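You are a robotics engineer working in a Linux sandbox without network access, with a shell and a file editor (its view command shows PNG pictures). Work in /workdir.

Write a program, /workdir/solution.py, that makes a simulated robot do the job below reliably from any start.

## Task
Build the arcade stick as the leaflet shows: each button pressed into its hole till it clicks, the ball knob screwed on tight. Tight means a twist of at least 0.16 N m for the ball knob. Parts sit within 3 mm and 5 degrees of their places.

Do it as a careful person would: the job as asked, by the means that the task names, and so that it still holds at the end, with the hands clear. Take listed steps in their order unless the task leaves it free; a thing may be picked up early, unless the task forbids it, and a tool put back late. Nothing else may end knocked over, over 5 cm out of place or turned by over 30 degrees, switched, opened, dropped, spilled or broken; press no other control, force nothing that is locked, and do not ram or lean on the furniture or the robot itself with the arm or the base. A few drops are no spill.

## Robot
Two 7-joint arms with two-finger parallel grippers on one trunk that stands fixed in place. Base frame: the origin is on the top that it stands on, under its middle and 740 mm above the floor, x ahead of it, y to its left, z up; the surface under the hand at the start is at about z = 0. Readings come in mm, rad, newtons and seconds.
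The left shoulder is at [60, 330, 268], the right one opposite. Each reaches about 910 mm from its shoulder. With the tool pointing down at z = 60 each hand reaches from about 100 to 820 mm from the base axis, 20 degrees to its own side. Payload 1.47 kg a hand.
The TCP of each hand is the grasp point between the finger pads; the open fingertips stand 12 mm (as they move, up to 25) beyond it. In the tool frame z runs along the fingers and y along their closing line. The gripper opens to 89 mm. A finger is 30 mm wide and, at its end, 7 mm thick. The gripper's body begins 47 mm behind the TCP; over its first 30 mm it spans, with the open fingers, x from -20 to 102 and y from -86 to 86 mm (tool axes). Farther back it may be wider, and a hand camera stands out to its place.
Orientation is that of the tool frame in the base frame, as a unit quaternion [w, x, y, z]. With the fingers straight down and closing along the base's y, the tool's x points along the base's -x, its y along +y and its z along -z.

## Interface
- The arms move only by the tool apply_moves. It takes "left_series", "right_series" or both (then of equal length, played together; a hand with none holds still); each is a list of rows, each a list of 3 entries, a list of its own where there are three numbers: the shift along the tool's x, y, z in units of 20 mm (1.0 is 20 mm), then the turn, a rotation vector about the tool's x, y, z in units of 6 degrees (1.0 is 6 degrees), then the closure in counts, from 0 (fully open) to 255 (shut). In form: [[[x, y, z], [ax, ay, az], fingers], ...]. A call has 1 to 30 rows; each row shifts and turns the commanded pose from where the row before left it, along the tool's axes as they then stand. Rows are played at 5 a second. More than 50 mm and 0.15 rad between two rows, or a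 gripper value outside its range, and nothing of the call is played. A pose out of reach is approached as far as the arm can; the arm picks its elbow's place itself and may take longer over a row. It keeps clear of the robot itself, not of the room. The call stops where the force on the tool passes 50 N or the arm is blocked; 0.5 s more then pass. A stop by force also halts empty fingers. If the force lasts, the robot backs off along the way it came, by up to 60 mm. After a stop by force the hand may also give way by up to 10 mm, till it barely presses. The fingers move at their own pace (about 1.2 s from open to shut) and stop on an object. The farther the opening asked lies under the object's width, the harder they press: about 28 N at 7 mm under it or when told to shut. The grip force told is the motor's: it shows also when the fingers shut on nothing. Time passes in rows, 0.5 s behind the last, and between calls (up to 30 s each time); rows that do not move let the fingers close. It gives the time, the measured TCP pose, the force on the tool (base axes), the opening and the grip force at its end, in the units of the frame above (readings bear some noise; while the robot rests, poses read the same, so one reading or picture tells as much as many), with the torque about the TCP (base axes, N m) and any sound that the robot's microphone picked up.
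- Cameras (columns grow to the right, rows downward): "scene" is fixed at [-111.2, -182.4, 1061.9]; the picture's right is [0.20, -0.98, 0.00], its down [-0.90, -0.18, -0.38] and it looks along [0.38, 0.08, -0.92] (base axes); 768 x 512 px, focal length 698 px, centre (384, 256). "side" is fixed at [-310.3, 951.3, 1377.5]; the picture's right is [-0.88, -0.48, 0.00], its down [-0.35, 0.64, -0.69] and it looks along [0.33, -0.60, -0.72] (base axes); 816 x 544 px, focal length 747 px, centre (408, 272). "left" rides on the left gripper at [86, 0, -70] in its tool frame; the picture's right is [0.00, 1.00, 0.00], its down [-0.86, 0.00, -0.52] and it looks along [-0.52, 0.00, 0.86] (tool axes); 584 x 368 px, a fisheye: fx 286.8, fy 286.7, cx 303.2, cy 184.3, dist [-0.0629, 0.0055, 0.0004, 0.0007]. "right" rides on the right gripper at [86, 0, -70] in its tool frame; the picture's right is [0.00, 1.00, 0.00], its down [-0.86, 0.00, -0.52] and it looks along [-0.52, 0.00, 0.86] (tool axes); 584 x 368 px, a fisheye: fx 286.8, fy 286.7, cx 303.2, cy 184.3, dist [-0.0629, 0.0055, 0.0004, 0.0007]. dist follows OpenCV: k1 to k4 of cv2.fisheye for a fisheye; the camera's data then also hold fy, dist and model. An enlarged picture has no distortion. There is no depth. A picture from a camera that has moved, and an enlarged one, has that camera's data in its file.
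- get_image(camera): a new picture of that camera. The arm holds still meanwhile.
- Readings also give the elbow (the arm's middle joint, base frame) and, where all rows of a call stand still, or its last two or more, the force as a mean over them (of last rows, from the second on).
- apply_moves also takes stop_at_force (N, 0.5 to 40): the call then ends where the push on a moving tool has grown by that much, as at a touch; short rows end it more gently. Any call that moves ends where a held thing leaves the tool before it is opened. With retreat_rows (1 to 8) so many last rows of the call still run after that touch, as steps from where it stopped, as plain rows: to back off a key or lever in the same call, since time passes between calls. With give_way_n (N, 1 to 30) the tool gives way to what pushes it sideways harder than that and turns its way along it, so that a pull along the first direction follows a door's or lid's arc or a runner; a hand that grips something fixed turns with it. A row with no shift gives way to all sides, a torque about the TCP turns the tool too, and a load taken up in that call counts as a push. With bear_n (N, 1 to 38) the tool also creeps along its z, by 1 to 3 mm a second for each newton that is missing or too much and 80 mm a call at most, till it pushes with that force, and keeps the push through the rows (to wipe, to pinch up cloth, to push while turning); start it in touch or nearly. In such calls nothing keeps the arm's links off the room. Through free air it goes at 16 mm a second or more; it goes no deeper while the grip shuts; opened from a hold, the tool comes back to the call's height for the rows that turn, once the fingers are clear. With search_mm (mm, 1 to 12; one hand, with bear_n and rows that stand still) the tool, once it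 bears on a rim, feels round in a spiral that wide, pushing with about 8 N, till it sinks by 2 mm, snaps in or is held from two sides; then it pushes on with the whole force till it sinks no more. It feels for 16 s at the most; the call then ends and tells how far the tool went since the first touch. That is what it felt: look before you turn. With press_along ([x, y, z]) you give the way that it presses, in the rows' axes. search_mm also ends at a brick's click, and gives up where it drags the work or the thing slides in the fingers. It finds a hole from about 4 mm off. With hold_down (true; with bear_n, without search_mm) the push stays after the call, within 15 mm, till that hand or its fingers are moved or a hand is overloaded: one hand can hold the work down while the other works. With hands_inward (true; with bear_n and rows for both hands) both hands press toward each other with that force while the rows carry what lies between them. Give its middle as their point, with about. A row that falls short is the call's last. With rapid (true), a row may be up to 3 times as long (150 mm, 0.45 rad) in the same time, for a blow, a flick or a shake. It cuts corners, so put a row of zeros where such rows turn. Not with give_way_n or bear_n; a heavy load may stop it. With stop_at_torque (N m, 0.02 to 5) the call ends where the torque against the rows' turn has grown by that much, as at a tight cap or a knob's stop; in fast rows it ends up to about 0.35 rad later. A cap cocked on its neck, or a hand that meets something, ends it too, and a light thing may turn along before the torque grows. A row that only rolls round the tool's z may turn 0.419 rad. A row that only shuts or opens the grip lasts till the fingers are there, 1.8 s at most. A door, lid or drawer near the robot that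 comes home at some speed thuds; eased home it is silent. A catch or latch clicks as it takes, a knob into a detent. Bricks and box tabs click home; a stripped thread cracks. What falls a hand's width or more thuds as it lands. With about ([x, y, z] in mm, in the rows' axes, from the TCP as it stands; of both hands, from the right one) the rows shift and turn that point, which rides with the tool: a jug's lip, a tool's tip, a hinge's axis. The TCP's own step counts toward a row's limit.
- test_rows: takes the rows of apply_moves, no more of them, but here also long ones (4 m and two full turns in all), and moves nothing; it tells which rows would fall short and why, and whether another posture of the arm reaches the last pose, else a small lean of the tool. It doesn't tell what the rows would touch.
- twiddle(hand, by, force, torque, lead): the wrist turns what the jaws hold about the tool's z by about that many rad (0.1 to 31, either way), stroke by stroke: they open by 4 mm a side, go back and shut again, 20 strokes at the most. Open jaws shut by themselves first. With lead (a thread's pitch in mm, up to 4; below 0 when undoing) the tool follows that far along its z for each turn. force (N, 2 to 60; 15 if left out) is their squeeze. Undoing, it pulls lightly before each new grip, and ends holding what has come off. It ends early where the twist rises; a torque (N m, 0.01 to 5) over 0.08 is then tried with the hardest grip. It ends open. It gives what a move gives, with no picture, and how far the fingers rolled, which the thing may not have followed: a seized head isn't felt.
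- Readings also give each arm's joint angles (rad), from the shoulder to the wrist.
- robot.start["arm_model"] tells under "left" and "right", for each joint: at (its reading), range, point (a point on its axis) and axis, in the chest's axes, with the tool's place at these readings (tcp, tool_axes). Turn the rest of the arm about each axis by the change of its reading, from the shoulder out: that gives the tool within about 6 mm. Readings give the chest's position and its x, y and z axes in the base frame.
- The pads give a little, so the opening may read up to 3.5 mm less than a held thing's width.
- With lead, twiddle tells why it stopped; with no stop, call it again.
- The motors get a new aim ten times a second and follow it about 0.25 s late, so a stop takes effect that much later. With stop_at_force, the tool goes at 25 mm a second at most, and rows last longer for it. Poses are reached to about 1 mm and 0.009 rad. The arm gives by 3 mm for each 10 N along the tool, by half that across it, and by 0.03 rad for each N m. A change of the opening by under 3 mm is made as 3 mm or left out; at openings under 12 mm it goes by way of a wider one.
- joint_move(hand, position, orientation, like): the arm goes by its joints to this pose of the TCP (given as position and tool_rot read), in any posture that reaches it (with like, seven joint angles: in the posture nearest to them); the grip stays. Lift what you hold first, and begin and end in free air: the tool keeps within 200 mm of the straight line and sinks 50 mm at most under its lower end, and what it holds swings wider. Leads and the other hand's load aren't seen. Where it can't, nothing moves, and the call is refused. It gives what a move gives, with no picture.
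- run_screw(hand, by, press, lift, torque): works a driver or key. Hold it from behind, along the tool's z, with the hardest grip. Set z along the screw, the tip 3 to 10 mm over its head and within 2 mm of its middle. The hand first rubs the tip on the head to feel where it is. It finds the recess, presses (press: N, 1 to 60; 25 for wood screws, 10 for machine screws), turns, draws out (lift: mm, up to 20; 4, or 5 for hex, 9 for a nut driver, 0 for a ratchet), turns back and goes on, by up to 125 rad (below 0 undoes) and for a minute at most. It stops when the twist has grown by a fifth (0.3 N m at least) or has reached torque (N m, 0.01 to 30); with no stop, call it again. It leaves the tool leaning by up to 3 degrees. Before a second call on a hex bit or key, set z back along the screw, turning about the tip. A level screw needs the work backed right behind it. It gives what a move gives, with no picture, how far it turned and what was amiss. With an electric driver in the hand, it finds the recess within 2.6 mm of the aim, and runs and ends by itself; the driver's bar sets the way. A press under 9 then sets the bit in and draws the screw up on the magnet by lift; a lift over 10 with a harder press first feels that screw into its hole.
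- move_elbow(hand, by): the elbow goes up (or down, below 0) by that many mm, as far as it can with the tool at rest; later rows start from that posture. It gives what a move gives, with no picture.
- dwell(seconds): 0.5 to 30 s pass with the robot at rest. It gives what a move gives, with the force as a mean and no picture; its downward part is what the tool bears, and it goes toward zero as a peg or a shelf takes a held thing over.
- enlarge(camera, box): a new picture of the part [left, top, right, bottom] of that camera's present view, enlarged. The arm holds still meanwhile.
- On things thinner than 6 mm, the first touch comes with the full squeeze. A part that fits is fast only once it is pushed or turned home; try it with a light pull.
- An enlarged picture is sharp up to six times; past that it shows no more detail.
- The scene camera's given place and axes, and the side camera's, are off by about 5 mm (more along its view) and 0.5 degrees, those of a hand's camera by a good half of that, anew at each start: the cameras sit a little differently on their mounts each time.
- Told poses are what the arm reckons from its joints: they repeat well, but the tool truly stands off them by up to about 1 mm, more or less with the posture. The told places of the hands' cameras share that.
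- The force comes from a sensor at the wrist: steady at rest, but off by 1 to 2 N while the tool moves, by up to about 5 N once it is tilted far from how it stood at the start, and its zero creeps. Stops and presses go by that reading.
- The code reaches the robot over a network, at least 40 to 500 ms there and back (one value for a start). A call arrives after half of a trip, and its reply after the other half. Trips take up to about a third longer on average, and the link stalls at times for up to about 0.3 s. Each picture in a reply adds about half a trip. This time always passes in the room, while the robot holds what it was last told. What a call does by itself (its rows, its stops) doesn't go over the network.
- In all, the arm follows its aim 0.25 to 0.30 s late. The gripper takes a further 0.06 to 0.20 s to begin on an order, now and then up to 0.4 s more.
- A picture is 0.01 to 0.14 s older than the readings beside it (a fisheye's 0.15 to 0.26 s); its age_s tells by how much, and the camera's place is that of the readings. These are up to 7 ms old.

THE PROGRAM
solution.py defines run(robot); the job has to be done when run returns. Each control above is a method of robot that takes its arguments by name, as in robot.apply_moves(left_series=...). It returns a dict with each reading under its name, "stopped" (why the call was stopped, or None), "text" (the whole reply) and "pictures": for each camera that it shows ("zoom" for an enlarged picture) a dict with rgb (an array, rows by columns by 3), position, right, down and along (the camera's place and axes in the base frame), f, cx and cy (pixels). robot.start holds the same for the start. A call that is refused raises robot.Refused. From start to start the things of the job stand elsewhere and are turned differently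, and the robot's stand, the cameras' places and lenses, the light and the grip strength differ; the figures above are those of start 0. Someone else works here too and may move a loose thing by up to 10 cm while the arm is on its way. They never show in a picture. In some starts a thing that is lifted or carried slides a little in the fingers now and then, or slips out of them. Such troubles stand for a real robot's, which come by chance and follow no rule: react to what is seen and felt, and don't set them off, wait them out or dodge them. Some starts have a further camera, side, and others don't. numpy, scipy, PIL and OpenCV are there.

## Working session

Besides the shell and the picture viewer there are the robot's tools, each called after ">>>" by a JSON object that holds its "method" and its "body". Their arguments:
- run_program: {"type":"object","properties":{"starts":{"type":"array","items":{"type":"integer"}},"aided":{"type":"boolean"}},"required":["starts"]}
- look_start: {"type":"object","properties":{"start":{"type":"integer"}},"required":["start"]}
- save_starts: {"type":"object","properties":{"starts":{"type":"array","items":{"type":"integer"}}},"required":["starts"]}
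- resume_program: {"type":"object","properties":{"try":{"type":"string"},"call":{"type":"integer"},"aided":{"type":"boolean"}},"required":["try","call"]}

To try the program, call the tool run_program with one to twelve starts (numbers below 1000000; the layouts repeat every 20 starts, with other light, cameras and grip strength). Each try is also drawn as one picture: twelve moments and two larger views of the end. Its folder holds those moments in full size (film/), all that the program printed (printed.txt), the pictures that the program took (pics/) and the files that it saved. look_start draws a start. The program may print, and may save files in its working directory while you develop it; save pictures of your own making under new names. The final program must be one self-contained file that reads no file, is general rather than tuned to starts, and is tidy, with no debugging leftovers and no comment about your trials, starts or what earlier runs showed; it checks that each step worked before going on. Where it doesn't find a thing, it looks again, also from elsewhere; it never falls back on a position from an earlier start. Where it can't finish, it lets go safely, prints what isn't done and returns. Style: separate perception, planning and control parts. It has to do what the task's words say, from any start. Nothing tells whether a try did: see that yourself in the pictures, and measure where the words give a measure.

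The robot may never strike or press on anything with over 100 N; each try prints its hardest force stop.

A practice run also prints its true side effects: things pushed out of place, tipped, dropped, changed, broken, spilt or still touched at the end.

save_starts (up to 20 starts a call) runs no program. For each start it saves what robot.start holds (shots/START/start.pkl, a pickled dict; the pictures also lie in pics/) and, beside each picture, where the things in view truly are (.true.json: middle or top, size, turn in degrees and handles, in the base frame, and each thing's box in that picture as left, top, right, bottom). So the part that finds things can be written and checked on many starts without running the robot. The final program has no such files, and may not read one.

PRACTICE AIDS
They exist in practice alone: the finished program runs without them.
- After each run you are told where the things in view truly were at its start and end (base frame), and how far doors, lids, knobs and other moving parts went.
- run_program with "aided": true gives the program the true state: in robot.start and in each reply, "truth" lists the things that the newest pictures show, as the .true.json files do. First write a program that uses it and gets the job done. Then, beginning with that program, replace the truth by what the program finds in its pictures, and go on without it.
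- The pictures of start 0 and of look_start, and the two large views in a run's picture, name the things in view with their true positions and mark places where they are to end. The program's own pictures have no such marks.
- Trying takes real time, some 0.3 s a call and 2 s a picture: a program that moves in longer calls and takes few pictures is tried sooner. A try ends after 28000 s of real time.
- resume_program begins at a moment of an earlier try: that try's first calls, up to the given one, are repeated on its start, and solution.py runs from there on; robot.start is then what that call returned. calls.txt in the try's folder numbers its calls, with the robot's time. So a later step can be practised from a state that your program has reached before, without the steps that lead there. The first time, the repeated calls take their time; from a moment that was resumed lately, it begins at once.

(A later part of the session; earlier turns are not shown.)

```bash
cd /workdir; ls; wc -l src/*.py; cat build.sh
```

```text
__pycache__
build.sh
core.py
lib0.py
pics
runs
shots
solution.py
src
start0
tmp
  106 src/00_head.py
  162 src/10_geometry.py
   96 src/20_view.py
  149 src/22_case.py
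   80 src/24_parts.py
   76 src/25_edges.py
   46 src/26_washer.py
   97 src/28_locate.py
  272 src/30_plan.py
  177 src/40_arm.py
  357 src/50_job.py
 1618 total
#!/bin/bash
# with extra files: dev build (keeps note() lines); without: final build (note() lines stripped)
cd /workdir; python3 - "$@" <<'P'
import glob,sys,re
parts=[open(f).read().strip('\n') for f in sorted(glob.glob('src/*.py'))]
text='\n\n\n'.join(parts)+'\n'
open('core.py','w').write(text+'\ndef note(*a): pass\n')
if sys.argv[1:]: text+='\n\n'+'\n\n\n'.join(open(f).read().strip('\n') for f in sys.argv[1:])+'\n'
else: text=re.sub(r'(?m)^ *note\(.*\n','',text)
open('solution.py','w').write(text)
P
python3 -m py_compile solution.py
```

```bash
cd /workdir; cat src/00_head.py src/10_geometry.py src/20_view.py src/22_case.py
```

```text
"""Builds the arcade stick as its leaflet shows.

Order: the red, yellow, green and blue pairs of buttons, then the shaft sleeve,
the dust washer and the ball knob.  Lengths are in mm and forces in newtons;
points are in the base frame unless a name says otherwise.

Sections: the kit, geometry, perception, planning, control, the job.
"""
import itertools
from dataclasses import dataclass

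import cv2
import numpy as np
from scipy.ndimage import gaussian_filter, gaussian_filter1d, map_coordinates
from scipy.optimize import least_squares
from scipy.spatial.transform import Rotation

# =============================================================================
# The kit and the hand
# =============================================================================

# The case, in its own frame: origin under its middle, y from the buttons to the stick.
CASE_HALF = np.array([105.0, 150.0])
PANEL_Z = 52.0
HOLE_RADIUS = 15.0
HOLES = np.array([(x + row, y) for x, y in ((-24, 0), (-10, -37), (-10, -76), (-17, -115))
                  for row in (0, 39)], float)
HOLE_COLOURS = ("red", "red", "yellow", "yellow", "green", "green", "blue", "blue")
SHAFT = (0.0, 88.0)
SHAFT_TOP_Z = 89.0
RING_RADIUS = 36.0          # printed on the panel round the shaft
KEYS = ((83.0, -71.0), (83.0, -93.0), (83.0, -115.0))   # small controls that must not be pressed
SPARE_SPOT = (62.0, 112.0)  # bare panel, where a part can be put down
HOLDER_HALF = np.array([95.0, 65.0])
HOLDER_Z = 20.0
SURFACES = (0.0, HOLDER_Z, PANEL_Z)


@dataclass(frozen=True)
class Kind:
    """A kind of part.  Its shape is a stack of convex turned pieces, each given by
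    its profile: pairs of height above the part's foot and radius."""
    name: str
    colour: str
    pieces: tuple
    levels: tuple           # heights at which its foot can stand
    grip_z: float           # where the fingers press, above its foot
    overlap: float          # how far the fingertips go past that

    @property
    def height(self):
        return self.pieces[-1][-1][0]

    @property
    def radius(self):
        return max(radius for piece in self.pieces for _, radius in piece)


SEATED_Z = 28.0             # a button's foot once it has clicked in
BUTTON_SHAPE = (((0.0, 11.75), (4.5, 14.5), (24.0, 14.5)),
                ((24.0, 16.8), (26.3, 17.0), (27.0, 16.3)),
                ((27.0, 12.5), (29.8, 12.5), (31.3, 11.9), (32.0, 10.3)))
SLEEVE_SHAPE = (((0.0, 6.0), (0.5, 6.5), (26.5, 6.5), (27.0, 6.0)),)
WASHER_SHAPE = (((0.0, 18.9), (1.9, 18.9)), ((1.9, 7.3), (2.0, 7.3)))     # the second piece draws its bore
BALL_SHAPE = (tuple((15.5 - 17.35 * np.cos(angle), 17.35 * np.sin(angle))
                    for angle in np.linspace(np.arccos(15.5 / 17.35), np.pi, 16)),)
BUTTONS = {colour: Kind(f"{colour} button", colour, BUTTON_SHAPE, SURFACES + (4.0, SEATED_Z + 1.2), 25.5, 8.0)
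           for colour in HOLE_COLOURS}
SLEEVE = Kind("shaft sleeve", "orange", SLEEVE_SHAPE, SURFACES, 20.0, 8.0)
WASHER = Kind("dust washer", "black", WASHER_SHAPE, SURFACES + (28.0,), 1.0, 5.0)
BALL = Kind("ball knob", "orange", BALL_SHAPE, SURFACES, 15.5, 11.5)
THREAD_PITCH = 1.0
TIGHT = 0.3                 # N m; the task asks for 0.16 at least


@dataclass(frozen=True)
class Step:
    """A step of the leaflet.  Heights are those of the part's foot."""
    kind: Kind
    place: tuple            # in the case's frame
    rim_z: float            # where it meets its hole or the shaft
    entered_z: float        # under this it has found its way
    home_z: float


STEPS = [Step(BUTTONS[colour], tuple(hole), PANEL_Z, 50.3, SEATED_Z) for colour, hole in zip(HOLE_COLOURS, HOLES)]
STEPS += [Step(SLEEVE, SHAFT, SHAFT_TOP_Z, 87.0, PANEL_Z), Step(WASHER, SHAFT, SHAFT_TOP_Z, 77.5, PANEL_Z),
          Step(BALL, SHAFT, SHAFT_TOP_Z, 88.3, 80.0)]

# Hues (degrees) and the least saturation at each, with the panel as white.
COLOURS = {"red": ((-20, 11), (0.45, 0.55)), "orange": ((13, 30), (0.45, 0.72)),
           "yellow": ((35, 44, 60), (0.82, 0.52, 0.52)), "green": ((86, 150), (0.35, 0.35)),
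           "blue": ((-154, -114), (0.42, 0.42))}

# The hand, in the tool frame.
CAMERA_PLACE = np.array([86.0, 0.0, -70.0])
CAMERA_PITCH = 31.1         # degrees between the camera's view and the fingers
FULL_GAP = 88.8
FINGER_HALF_WIDTH = 15.0
FINGER_THICKNESS = 7.0
HAND_BEHIND = 47.0          # where the gripper's body begins
CAMERA_REACH = 102.0


class Trouble(Exception):
    """A step could not be done."""
# =============================================================================
# Geometry
# =============================================================================

UP = np.array([0.0, 0.0, 1.0])
FINGERS_DOWN = np.diag([-1.0, 1.0, -1.0])


def unit(vector):
    return vector / np.linalg.norm(vector, axis=-1, keepdims=True)


def at_height(xy, z):
    xy = np.asarray(xy, float)[..., :2]
    return np.concatenate([xy, np.full(xy.shape[:-1] + (1,), float(z))], axis=-1)


def turn(rotation_vector):
    return Rotation.from_rotvec(rotation_vector).as_matrix()


def turn_vector(matrix):
    return Rotation.from_matrix(matrix).as_rotvec()


def yaw(degrees):
    return turn(np.radians(degrees) * UP)


def bearing(vector):
    return float(np.degrees(np.arctan2(vector[1], vector[0])))


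def wrap(degrees):
    return (degrees + 180.0) % 360.0 - 180.0


def angle_between(a, b):
    return float(np.degrees(np.arctan2(np.linalg.norm(np.cross(a, b)), np.dot(a, b))))


def swing(start, end):
    """The smallest rotation that takes one direction to another."""
    axis = np.cross(start, end)
    if np.linalg.norm(axis) < 1e-9:
        return np.eye(3) if np.dot(start, end) > 0 else FINGERS_DOWN
    return turn(unit(axis) * np.radians(angle_between(start, end)))


def tool_axes(heading, pitch=0.0):
    """Fingers down.  At heading 0 the camera is on the robot's side of the hand;
    a positive pitch swings the fingertips toward the camera's side."""
    return yaw(heading) @ turn([0.0, np.radians(pitch), 0.0]) @ FINGERS_DOWN


def heading_of(axes):
    return bearing(-(swing(axes[:, 2], -UP) @ axes)[:, 0])


def fingertip_reach(gap):
    """How far the fingertips stand beyond the TCP: the fingers swing on 55 mm links."""
    return np.sqrt(55.0 ** 2 - (35.5 - (FULL_GAP - gap) / 2) ** 2) - 30.3


@dataclass
class Pose:
    position: np.ndarray
    axes: np.ndarray

    def to_base(self, points):
        return self.position + np.asarray(points, float) @ self.axes.T

    def to_local(self, points):
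        return (np.asarray(points, float) - self.position) @ self.axes

    def moved(self, shift):
        return Pose(self.position + shift, self.axes)

    def at_z(self, z):
        return Pose(at_height(self.position, z), self.axes)


def finger_solids(pose, gap, thickness=FINGER_THICKNESS):
    """The corners of the two fingers."""
    return [pose.to_base(list(itertools.product((-FINGER_HALF_WIDTH, FINGER_HALF_WIDTH),
                                                (side * gap / 2, side * (gap / 2 + thickness)),
                                                (fingertip_reach(gap) - 50.0, fingertip_reach(gap)))))
            for side in (-1, 1)]


@dataclass
class Block:
    """Something with a rectangular outline that stands on the table."""
    middle: np.ndarray
    heading: float
    half = np.zeros(2)
    top = 0.0

    def to_base(self, xy, z=PANEL_Z):
        return at_height(self.middle + np.asarray(xy, float) @ yaw(self.heading)[:2, :2].T, z)

    def to_local(self, points):
        return (np.asarray(points, float)[..., :2] - self.middle) @ yaw(self.heading)[:2, :2]

    def covers(self, points, margin=0.0):
        return np.all(np.abs(self.to_local(points)) < self.half + margin, axis=-1)


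class Case(Block):
    half, top = CASE_HALF, PANEL_Z


class Holder(Block):
    half, top = HOLDER_HALF, HOLDER_Z


@dataclass
class Part:
    """A part where it is seen; the axis points from its foot to its top."""
    kind: Kind
    middle: np.ndarray
    axis: np.ndarray

    @property
    def foot(self):
        return self.middle - self.axis * self.kind.height / 2

    @property
    def tilt(self):
        return angle_between(self.axis, UP)

    @property
    def grip_point(self):
        """Near its top, or near its foot if it is upside down."""
        return self.middle + (self.kind.grip_z - self.kind.height / 2) * (self.axis if self.tilt < 110.0 else -self.axis)

    def seen_from(self, pose):
        return Part(self.kind, pose.to_local(self.middle), self.axis @ pose.axes)

    def carried_by(self, pose):
        return Part(self.kind, pose.to_base(self.middle), pose.axes @ self.axis)

    def solids(self):
        """For each piece, points on its surface.  What is sunk into a hole is left out."""
        angles = np.radians(np.arange(0, 360, 10.0))
        circle = np.column_stack([np.cos(angles), np.sin(angles)]) @ swing(UP, self.axis)[:, :2].T
        solids = [np.vstack([self.foot + z * self.axis + radius * circle for z, radius in piece])
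                  for piece in self.kind.pieces]
        rims = [z for z in SURFACES if self.tilt < 1.0 and -2.0 < z - self.foot[2] < self.kind.height]
        return [np.maximum(solid, [-np.inf, -np.inf, min(rims, default=-np.inf)]) for solid in solids]

    @property
    def lowest(self):
        return np.vstack(self.solids())[:, 2].min()


def standing(kind, xy, foot_z):
    return Part(kind, at_height(xy, foot_z + kind.height / 2), UP)


def is_button(kind):
    return kind.pieces is BUTTON_SHAPE
# =============================================================================
# Perception: cameras
# =============================================================================

class View:
    """A picture and its camera.  The mount is the camera's offset from its told
    place: a shift (mm) and a turn (rad) in the camera's own axes.  White is the
    panel's colour in this camera."""

    def __init__(self, picture, mount=np.zeros(6), white=np.ones(3)):
        self.picture = picture
        self.white = white
        self.rgb = picture.get("rgb")
        told = np.column_stack([picture["right"], picture["down"], picture["along"]])
        self.origin = np.asarray(picture["position"], float) + told @ mount[:3]
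        self.axes = told @ turn(mount[3:])
        self.focal = np.array([picture["f"], picture.get("fy", picture["f"])], float)
        self.centre = np.array([picture["cx"], picture["cy"]], float) - 0.5
        self.fisheye = picture["dist"] if picture.get("model") == "fisheye" else None

    def _bend(self, angle):
        return angle * (1 + sum(k * angle ** (2 * n + 2) for n, k in enumerate(self.fisheye)))

    def project(self, points):
        local = (np.asarray(points, float) - self.origin) @ self.axes
        if self.fisheye is None:
            scale = 1.0 / np.maximum(local[..., 2], 1e-3)
        else:
            radius = np.maximum(np.hypot(local[..., 0], local[..., 1]), 1e-9)
            scale = self._bend(np.arctan2(radius, local[..., 2])) / radius
        return local[..., :2] * scale[..., None] * self.focal + self.centre

    def rays(self, pixels):
        flat = (np.asarray(pixels, float) - self.centre) / self.focal
        depth = np.ones(flat.shape[:-1])
        if self.fisheye is not None:
            bent = np.maximum(np.linalg.norm(flat, axis=-1), 1e-9)
            angle = bent.copy()
            for _ in range(8):
                angle += bent - self._bend(angle)
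            depth = bent / np.tan(angle)
        return unit(np.concatenate([flat, depth[..., None]], axis=-1)) @ self.axes.T

    def on_level(self, pixels, z):
        rays = self.rays(pixels)
        return self.origin + rays * (z - self.origin[2]) / np.minimum(rays[..., 2:], -1e-3)

    def sample(self, channel, points):
        """Values of a one-channel image where the points are seen; NaN outside it."""
        pixels = self.project(points)
        return map_coordinates(channel, [pixels[..., 1], pixels[..., 0]], order=1, cval=np.nan)

    def grey(self):
        return gaussian_filter(self.rgb.mean(axis=2), 0.8)

    def balanced(self, image=None, blur=1.0):
        image = self.rgb if image is None else image
        return cv2.GaussianBlur((image / self.white).astype(np.float32), (0, 0), blur)

    def scale_at(self, point):
        """Pixels per mm."""
        return self.focal[0] / np.linalg.norm(point - self.origin)

    def hull_mask(self, solids):
        """The pixels that convex solids cover, each given by its corner points."""
        mask = np.zeros(self.rgb.shape[:2], np.uint8)
        for corners in solids:
            pixels = np.clip(self.project(corners), -3000, 3000)
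            cv2.fillConvexPoly(mask, cv2.convexHull(np.round(pixels).astype(np.int32)), 1)
        return mask

    def plan(self, z, low, high, step=1.0, image=None):
        """The level plane at z as a map (rows along x, columns along y), and where it is seen."""
        x, y = np.meshgrid(np.arange(low[0], high[0], step), np.arange(low[1], high[1], step),
                           indexing="ij")
        pixels = self.project(at_height(np.stack([x, y], axis=-1), z)).astype(np.float32)
        seen = np.all((pixels >= 0) & (pixels <= np.array(self.rgb.shape[1::-1]) - 1), axis=-1)
        image = self.rgb if image is None else image
        return cv2.remap(image, pixels[..., 0], pixels[..., 1], cv2.INTER_LINEAR), seen


def disc(radius):
    size = 2 * int(round(radius)) + 1
    return cv2.getStructuringElement(cv2.MORPH_ELLIPSE, (size, size))


def round_spots(mask, least, most):
    """Middles and radii of the largest circles that fit into a mask, the widest first."""
    depth = cv2.distanceTransform(mask.astype(np.uint8), cv2.DIST_L2, cv2.DIST_MASK_PRECISE)
    depth = cv2.GaussianBlur(depth, (0, 0), 1.5)
    cells = np.argwhere((depth >= least) & (depth == cv2.dilate(depth, disc(least))))
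    spots = []
    for cell in sorted(cells, key=lambda cell: -depth[tuple(cell)]):
        if all(np.linalg.norm(cell - other) > 1.5 * radius for other, radius in spots):
            spots.append((cell.astype(float), float(depth[tuple(cell)])))
    return [(cell, radius) for cell, radius in spots if radius <= most]
# =============================================================================
# Perception: the case
# =============================================================================

def hole_candidates(view, low, high):
    """Middles of dark or coloured spots of a hole's size that lie in a bright surface."""
    image, seen = view.plan(PANEL_Z, low, high)
    light = cv2.GaussianBlur(image.min(axis=2).astype(np.float32), (0, 0), 1.0)
    around = cv2.morphologyEx(light, cv2.MORPH_CLOSE, np.ones((45, 45), np.uint8))
    spots = round_spots((light < 0.6 * around) & seen, 10.0, 19.0)
    return np.array([cell + low for cell, _ in spots]).reshape(-1, 2)


def find_case(view):
    """The case as told by its pattern of holes, empty or filled, or None."""
    spots = hole_candidates(view, np.array([50.0, -650.0]), np.array([700.0, 650.0]))
    best = (np.inf, None)
    for first, second in itertools.permutations(spots, 2):
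        if abs(np.linalg.norm(second - first) - 39.0) > 4.0:
            continue
        heading = bearing(second - first)
        for hole in HOLES[::2]:
            case = Case(first - (yaw(heading)[:2, :2] @ hole), heading)
            apart = np.linalg.norm(case.to_base(HOLES)[:, None, :2] - spots, axis=2)
            matched = apart.min(axis=1) < 9.0
            if matched.sum() < 7:
                continue
            model, found = HOLES[matched], spots[apart.argmin(axis=1)[matched]]
            spread = (model - model.mean(axis=0)) @ [1, 1j], (found - found.mean(axis=0)) @ [1, 1j]
            fitted = float(np.degrees(np.angle(np.vdot(*spread))))
            case = Case(found.mean(axis=0) - yaw(fitted)[:2, :2] @ model.mean(axis=0), fitted)
            error = np.linalg.norm(case.to_base(model)[:, :2] - found, axis=1).mean()
            if error < 2.5 and error - matched.sum() < best[0]:
                best = (error - matched.sum(), case)
    return best[1]


def circle_profiles(view, channel, middle, radius, angles, reach):
    """Image values across a level circle: the points (angle by offset) and their values."""
    offsets = np.arange(-reach, reach + 0.01, 0.1)
    outward = np.column_stack([np.cos(angles), np.sin(angles), np.zeros(len(angles))])
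    points = middle + outward[:, None] * (radius + offsets)[None, :, None]
    values = view.sample(channel, points)
    seen = ~np.isnan(values).any(axis=1)
    return points[seen], gaussian_filter1d(values[seen], 2.0, axis=1)


def peaks(points, response):
    """The point of the highest response along each profile, refined between samples."""
    rows = np.arange(len(response))
    top = response[:, 1:-1].argmax(axis=1) + 1
    before, here, after = (response[rows, top + k] for k in (-1, 0, 1))
    shift = np.clip(0.5 * (before - after) / np.minimum(before - 2 * here + after, -1e-9), -1, 1)
    return points[rows, top] + shift[:, None] * (points[rows, top + 1] - points[rows, top]), here


def panel_marks(view, case, empty_holes, reach):
    """Pixels on the panel's circles, as rows of (u, v, circle's x, circle's y, radius).

    Of a hole only the half nearer the camera is used: the far half shows its wall."""
    grey = view.grey()
    marks = [np.zeros((0, 5))]
    circles = [(HOLES[index], HOLE_RADIUS) for index in empty_holes] + [(SHAFT, RING_RADIUS)]
    for place, radius in circles:
        middle = case.to_base(place)
        if radius == HOLE_RADIUS:
            angles = np.radians(bearing(view.origin - middle) + np.linspace(-90, 90, 36))
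        else:
            angles = np.radians(np.arange(0, 360, 3.0))
        points, values = circle_profiles(view, grey, middle, radius, angles, reach)
        if not len(points):
            continue
        if radius == HOLE_RADIUS:
            found, _ = peaks(points, np.gradient(values, axis=1))
            clear = values[:, 0] < 0.6 * values[:, -1]
        else:
            found, darkest = peaks(points, -values)
            clear = -darkest < 0.85 * np.minimum(values[:, 0], values[:, -1])
        pixels = view.project(found[clear])
        marks.append(np.column_stack([pixels, np.tile([*place, radius], (len(pixels), 1))]))
    return np.vstack(marks)


def mark_errors(view, case, marks, z=PANEL_Z):
    """How far the marks lie off their circles, in mm as seen from 200 mm away."""
    points = view.on_level(marks[:, :2], z)
    off = np.linalg.norm(case.to_local(points) - marks[:, 2:4], axis=1) - marks[:, 4]
    return off * 200.0 / np.linalg.norm(points - view.origin, axis=1)


def calibrate(pictures, case):
    """Finds a hand camera's mount and the case together from several views of the bare panel.

    Returns the mount, the case and the typical error that is left."""
    count = len(pictures)
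    scale = np.array([1.0, 1.0, 1.0, 0.003, 0.003, 0.003])

    def unpack(values):
        return (values[:6] * scale, Case(values[6:8], values[8]), PANEL_Z + values[9],
                values[10:].reshape(count, 3))

    def views_of(values):
        mount, _, z, wander = unpack(values)
        views = [View(picture, mount) for picture in pictures]
        for view, shift in zip(views, wander):
            view.origin = view.origin + shift + (PANEL_Z - z) * UP
        return views

    def errors(values, marks):
        _, seen_case, z, wander = unpack(values)
        fits = [mark_errors(view, seen_case, rows) / 0.4 for view, rows in zip(views_of(values), marks)]
        return np.concatenate(fits + [values[:6] / 3.0, [(z - PANEL_Z) / 0.4], wander.ravel() / 0.3])

    values = np.concatenate([np.zeros(6), case.middle, [case.heading], np.zeros(1 + 3 * count)])
    for reach in (9.0, 4.0, 1.5):
        marks = [panel_marks(view, unpack(values)[1], range(len(HOLES)), reach)
                 for view in views_of(values)]
        fit = least_squares(errors, values, args=(marks,), loss="soft_l1", max_nfev=30)
        values = fit.x
    enough = sum(len(rows) for rows in marks) > 120 * count
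    mount, case, _, _ = unpack(values)
    return mount, case, 0.4 * float(np.median(np.abs(fit.fun))) if enough else np.inf


def panel_white(views, case):
    """The panel's colour, scaled to a green of one."""
    between = case.to_base([(x, y) for x in np.linspace(-50, 55, 15) for y in (-18, -56, -96)])
    colours = np.vstack([np.column_stack([view.sample(view.rgb[..., k].astype(float), between)
                                          for k in range(3)]) for view in views])
    colours = colours[np.nan_to_num(colours[:, 1]) > np.nanmedian(colours[:, 1])]
    return np.median(colours / colours[:, 1:2], axis=0)


def refine_case(view, case, empty_holes):
    """The case shifted so that its circles fit this view, or None where they don't."""
    for reach in (6.0, 2.0):
        marks = panel_marks(view, case, empty_holes, reach)
        if len(marks) < 15:
            return None
        start = case

        def errors(values):
            moved = Case(start.middle + values[:2], start.heading + values[2])
            return np.append(mark_errors(view, moved, marks) / 0.3, values * [0.1, 0.1, 2.0])

        fit = least_squares(errors, np.zeros(3), loss="cauchy")
        case = Case(start.middle + fit.x[:2], start.heading + fit.x[2])
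    fitting = np.abs(mark_errors(view, case, marks)) < 0.5
    return case if fitting.sum() >= 15 and fitting.mean() > 0.55 else None
```

```bash
cd /workdir; cat src/24_parts.py src/25_edges.py src/26_washer.py src/28_locate.py
```

```text
# =============================================================================
# Perception: the coloured parts
# =============================================================================

def colour_mask(image, colour):
    """Where a white-balanced image has one of the kit's colours."""
    hue, saturation, value = cv2.split(cv2.cvtColor(image / 255.0, cv2.COLOR_RGB2HSV))
    least = np.interp(wrap(hue), *COLOURS[colour], left=np.inf, right=np.inf)
    return (saturation > least) & (value > 0.07)


def find_holder(view, case):
    """The grey holder of parts, if the whole of it is in a wide view."""
    low, high = case.middle - [200.0, 450.0], case.middle + [200.0, 450.0]
    _, saturation, _ = cv2.split(cv2.cvtColor(view.balanced() / 255.0, cv2.COLOR_RGB2HSV))
    image, seen = view.plan(HOLDER_Z, low, high, image=saturation)
    beside = ~case.covers(np.moveaxis(np.indices(seen.shape), 0, -1) + low, 14.0)
    grey = cv2.morphologyEx(((image < 0.3) & seen & beside).astype(np.uint8), cv2.MORPH_OPEN, disc(2.0))
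    for contour in cv2.findContours(grey, cv2.RETR_EXTERNAL, cv2.CHAIN_APPROX_NONE)[0]:
        corners = cv2.boxPoints(cv2.minAreaRect(contour))[:, ::-1] + low
        long, short = sorted(np.diff(corners[:3], axis=0), key=np.linalg.norm, reverse=True)
        if np.abs(np.linalg.norm([long, short], axis=1) - 2 * HOLDER_HALF).max() < 10.0:
            return Holder(corners.mean(axis=0), bearing(long))
    return None


def look_alikes(kind, parts):
    """The solids of those parts that have the kind's colour."""
    return [solid for part in parts if part.kind.colour == kind.colour for solid in part.solids()]


def covered(view, solids):
    """The pixels of some solids, with a margin."""
    mask = np.zeros(view.rgb.shape[:2], np.uint8)
    for solid in solids:
        mask |= cv2.dilate(view.hull_mask([solid]), disc(0.8 * view.scale_at(solid.mean(axis=0))))
    return mask


def part_mask(view, kind, ignored):
    """A kind's colour in a view, apart from some ignored solids, with highlights filled in."""
    mask = (colour_mask(view.balanced(), kind.colour) & (covered(view, ignored) == 0)).astype(np.uint8)
    contours, _ = cv2.findContours(mask, cv2.RETR_EXTERNAL, cv2.CHAIN_APPROX_NONE)
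    return cv2.drawContours(mask, contours, -1, 1, cv2.FILLED)


def spot_parts(view, kind, case, known=()):
    """Rough middles of what may be parts of a kind in a wide view."""
    if kind is WASHER:
        return spot_washers(view, case)
    low, high = case.middle - [330.0, 650.0], case.middle + [330.0, 650.0]
    level = 26.0
    mask, seen = view.plan(level, low, high, image=part_mask(view, kind, look_alikes(kind, known)) * 255)
    least, most = (3.2, 10.0) if kind is SLEEVE else (10.5, 25.0) if kind is BALL else (8.0, 25.0)
    places = []
    for cell, _ in round_spots((mask > 127) & seen, least, most):
        place = at_height(cell + low, level)
        raised = view.on_level(view.project(place), PANEL_Z + 12.0)
        places.append(raised if case.covers(raised) else place)
    return places


def colour_ray(view, kind, near, ignored):
    """The ray through the middle of the kind's patch of colour nearest a point, or None."""
    scale = view.scale_at(near)
    contours, _ = cv2.findContours(cv2.morphologyEx(part_mask(view, kind, ignored), cv2.MORPH_OPEN, disc(scale)),
                                   cv2.RETR_EXTERNAL, cv2.CHAIN_APPROX_NONE)
    patches = [cv2.convexHull(contour) for contour in contours
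               if cv2.contourArea(contour) > (kind.radius * scale) ** 2]
    if not patches:
        return None
    pixel = tuple(view.project(near).tolist())
    moments = cv2.moments(max(patches, key=lambda patch: cv2.pointPolygonTest(patch, pixel, True)))
    return view.rays(np.array([moments["m10"], moments["m01"]]) / moments["m00"])


def crossing(views, rays):
    """The point nearest to one ray from each view."""
    across = [np.eye(3) - np.outer(ray, ray) for ray in rays]
    return np.linalg.solve(sum(across), sum(matrix @ view.origin for matrix, view in zip(across, views)))
# =============================================================================
# Perception: matching a part's outlines to edges of any colour
# =============================================================================

def outlines(view, part):
    """Points along the visible outlines of a part's pieces, and the outlines' normals in the picture."""
    camera_z = (view.origin - part.foot) @ part.axis
    gaps = [max(piece[0][0] - camera_z, camera_z - piece[-1][0]) for piece in part.kind.pieces]
    solids, nearer, points, normals = part.solids(), [], [], []
    for solid in (solids[index] for index in np.argsort(gaps)):
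        pixels = view.project(solid).astype(np.float32)
        hull = cv2.convexHull(pixels, returnPoints=False)[:, 0]
        loop = np.append(hull, hull[0])
        run = np.append(0.0, np.cumsum(np.linalg.norm(np.diff(pixels[loop], axis=0), axis=1)))
        stops = np.arange(0.0, run[-1], 1.2 * view.scale_at(part.middle))
        line = np.column_stack([np.interp(stops, run, values) for values in solid[loop].T])
        seen = view.project(line)
        along = unit(np.roll(seen, -1, axis=0) - np.roll(seen, 1, axis=0))
        bare = [all(cv2.pointPolygonTest(polygon, tuple(pixel), False) < 0 for polygon in nearer)
                for pixel in seen.tolist()]
        points.append(line[bare])
        normals.append(along[bare, ::-1] * [1.0, -1.0])
        nearer.append(pixels[hull])
    return np.vstack(points), np.vstack(normals).astype(np.float32)


class Edges:
    """The changes of colour in a view of a place, apart from those on some ignored solids."""

    def __init__(self, view, place, ignored=()):
        self.view = view
        self.scale = view.scale_at(place)
        self.image = np.log(view.balanced(blur=0.5) + 25.0)
        self.free = (covered(view, ignored) == 0).astype(np.float32)
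        self.slopes = {}

    def support(self, part, shifts, blur):
        """For each shift of a part, how well edges follow its outlines: from 0 to 1."""
        if blur not in self.slopes:
            image = cv2.GaussianBlur(self.image, (0, 0), blur * self.scale) * np.float32(blur * self.scale)
            self.slopes[blur] = np.gradient(image, axis=(1, 0))
        points, normals = outlines(self.view, part)
        pixels = self.view.project(points + shifts[:, None]).astype(np.float32)
        right, down, free = (cv2.remap(values, pixels, None, cv2.INTER_LINEAR)
                             for values in (*self.slopes[blur], self.free))
        across = np.linalg.norm(right * normals[:, :1] + down * normals[:, 1:], axis=-1)
        along = np.linalg.norm(right * normals[:, 1:] - down * normals[:, :1], axis=-1)
        strength = np.maximum(across - 1.5 * along, 0.0)
        return (free * strength / (strength + 0.04)).sum(axis=1) / np.maximum(free.sum(axis=1), 0.3 * len(points))


@dataclass
class Match:
    part: Part
    support: float


NO_MATCH = Match(None, 0.0)


def best_of(matches):
    return max(matches, key=lambda match: match.support)


def scan(edges, part, directions, reaches, step):
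    """Tries a part at all shifts along some directions."""
    steps = [np.arange(-round(reach / step), round(reach / step) + 1) * step for reach in reaches]
    shifts = np.array(list(itertools.product(*steps))) @ directions
    support = np.mean([seen.support(part, shifts, max(0.55 * step, 0.2)) for seen in edges], axis=0)
    return Match(Part(part.kind, part.middle + shifts[support.argmax()], part.axis), float(support.max()))


def match_part(edges, part, reaches, directions=np.eye(3)):
    """Shifts a part to where edges follow it best, first in coarse steps and then in fine ones."""
    part = scan(edges, part, directions, reaches, 0.7).part
    return scan(edges, part, directions, (1.0, 1.0, 1.0), 0.25)
# =============================================================================
# Perception: the washer
# =============================================================================

def washer_channel(view):
    """An image in which the washer is lower than the holder, the panel and the table:
    it is darker than all three and less blue than the holder."""
    image = np.log(view.balanced() + 4.0)
    return image.mean(axis=2) + np.clip(2.0 * (image[..., 2] - image[..., 0]), -0.3, 0.5)


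def ring_response(image, step):
    """For each cell of a map, how well a dark ring of the washer's size fits round it."""
    reach = int(25.0 / step)
    x, y = np.mgrid[-reach:reach + 1, -reach:reach + 1] * step
    radius, sector = np.hypot(x, y), ((np.degrees(np.arctan2(y, x)) + 360.0) // 45.0) % 8

    def mean_over(region):
        return cv2.filter2D(image, -1, (region / region.sum()).astype(np.float32))

    bore = mean_over(radius < 4.5)
    rings = [mean_over((radius > 10.0) & (radius < 16.5) & (sector == k)) for k in range(8)]
    rims = [mean_over((radius > 19.5) & (radius < 23.0) & (sector == k)) for k in range(8)]
    outer = np.sort(np.array(rims) - rings, axis=0)[1:4].mean(axis=0)
    return np.minimum(bore - np.max(rings, axis=0), outer)


def ring_places(view, z, low, high, step=1.0):
    """Places in a level plane where the washer may lie, each with its score."""
    image, seen = view.plan(z, low, high, step, washer_channel(view))
    whole = cv2.erode(seen.astype(np.uint8), disc(20.0 / step)) > 0
    response = ring_response(image, step) * whole
    cells = np.argwhere((response > 0.08) & (response == cv2.dilate(response, disc(15.0 / step))))
    return [(float(response[tuple(cell)]), at_height(low + cell * step, z)) for cell in cells]


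def behind_fingers(view, place):
    right, down, along = (place - view.origin) @ view.axes
    return down > 0.12 * along and abs(right) > 0.28 * along


def spot_washers(view, case):
    low, high = case.middle - [330.0, 650.0], case.middle + [330.0, 650.0]
    found = [place for place in ring_places(view, 24.0, low, high) if not case.covers(place[1])]
    found += [place for place in ring_places(view, PANEL_Z + 2.0, low, high) if case.covers(place[1])]
    return [place for _, place in sorted(found, key=lambda place: -place[0]) if not behind_fingers(view, place)][:5]
# =============================================================================
# Perception: where a part is
# =============================================================================

SUPPORTED = 0.42            # the least support of edges for a part to count as seen


def settle_axis(edges, part):
    """Turns and shifts a fallen part to where edges follow it best."""
    for degrees, step, reach in ((8.0, 1.5, 9.0), (6.0, 1.0, 2.0), (4.0, 0.7, 1.4), (2.5, 0.7, 0.7), (1.5, 0.35, 0.7)):
        part = scan(edges, part, np.eye(3), [reach] * 3, step).part
        turns = np.array(list(itertools.product((-1.0, 0.0, 1.0), repeat=2))) @ swing(UP, part.axis).T[:2]
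        part = best_of(scan(edges, Part(part.kind, part.middle, axis), np.eye(3), [step] * 3, step)
                       for axis in turn(np.radians(degrees) * turns) @ part.axis).part
    return match_part(edges, part, (0.0, 0.0, 0.0))


def match_fallen(edges, kind, middle):
    """A part with its axis any way round.  Each view on its own ranks the ways."""
    def rank(axis):
        return sum(scan([seen], Part(kind, middle, axis), seen.view.axes.T[:2], (9.0, 9.0), 1.5).support
                   for seen in edges)

    axes = [yaw(heading) @ turn([0.0, np.radians(tilt), 0.0]) @ UP
            for tilt in np.arange(12.0, 170.0 if is_button(kind) else 100.0 if kind is SLEEVE else 80.0, 12.0)
            for heading in np.arange(0.0, 360.0, 12.0 / np.sin(np.radians(tilt)))]
    distinct = []
    for axis in sorted(axes, key=rank, reverse=True)[:60]:
        if all(angle_between(axis, other) > 20.0 for other in distinct):
            distinct.append(axis)
    return best_of(settle_axis(edges, Part(kind, middle, axis)) for axis in distinct[:8])


def match_resting(edges, kind, near, case):
    """A part that stands on one of its ends."""
    def match_at(level, axis):
        start = Part(kind, at_height(near, level + kind.height / 2), axis)
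        match = match_part(edges, start, (reach, reach, 0.0))
        part = Part(kind, at_height(match.part.middle, start.middle[2]), axis)
        return Match(part, match.support) if case.covers(part.middle) == (part.middle[2] > 42.0) else NO_MATCH

    reach = 24.0 if kind is WASHER else 13.0
    return best_of([match_at(level, UP) for level in kind.levels]
                   + [match_at(level, -UP) for level in SURFACES if is_button(kind)])


def middle_by_colour(views, kind, near, known):
    rays = [colour_ray(view, kind, near, look_alikes(kind, known)) for view in views]
    if any(ray is None for ray in rays) or np.linalg.norm(crossing(views, rays) - near) > 60.0:
        return None
    return crossing(views, rays)


def has_button_colour(view, part):
    face = part.middle + 0.6 * (part.solids()[0] - part.middle)
    coloured = np.any([colour_mask(view.balanced(), colour) for colour in BUTTONS], axis=0)
    return np.nan_to_num(view.sample(coloured.astype(float), face)).mean() > 0.4


def locate_part(views, kind, near, case, known):
    """A part's place and axis from close views from different sides, or None."""
    middle = near if kind is WASHER else middle_by_colour(views, kind, near, known)
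    if middle is None:
        return None
    panel = np.clip(case.to_local(middle) + list(itertools.product((-70.0, 70.0), repeat=2)), -CASE_HALF, CASE_HALF)
    edges = [Edges(view, middle, [case.to_base(panel)] if middle[2] < 38.0 and not case.covers(middle) else [])
             for view in views]
    match = match_resting(edges, kind, middle, case)
    if match.support < (0.62 if kind is SLEEVE else 0.5) and kind is not BALL:
        fallen = match_fallen(edges, kind, middle)
        match = fallen if fallen.support > match.support + 0.03 else match
    note("match", kind.name, match.support, match.part)
    if match.support < SUPPORTED or kind is WASHER and has_button_colour(views[-1], match.part):
        return None
    return match.part


def locate_on_place(views, step, case, known):
    """A step's part where it stands in its hole or on the shaft, at any depth, or None."""
    home = standing(step.kind, case.to_base(step.place), step.home_z)
    edges = [Edges(view, home.middle, [solid for part in known if step.kind is WASHER for solid in part.solids()])
             for view in views]
    match = best_of(match_part(edges, standing(step.kind, home.middle, z), (1.4, 1.4, 2.8))
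                    for z in np.arange(step.home_z + 1.0, step.rim_z, 5.0))
    note("on place", step.kind.name, match.support, match.part.foot - home.foot)
    return match.part if match.support > SUPPORTED else None


def locate_held(view, expected, tool, gap):
    """A part between the fingers, which may have slid along their pads, or None."""
    edges = [Edges(view, expected.middle, finger_solids(tool, gap))]
    unmoved = match_part(edges, expected, (0.0, 0.0, 0.0), tool.axes.T)
    slid = match_part(edges, expected, (12.0, 0.7, 10.0), tool.axes.T)
    note("in hand", unmoved.support, slid.support, tool.axes.T @ (slid.part.middle - expected.middle))
    if max(slid.support, unmoved.support) < SUPPORTED:
        return None
    return slid.part if slid.support > unmoved.support + 0.08 else expected
```

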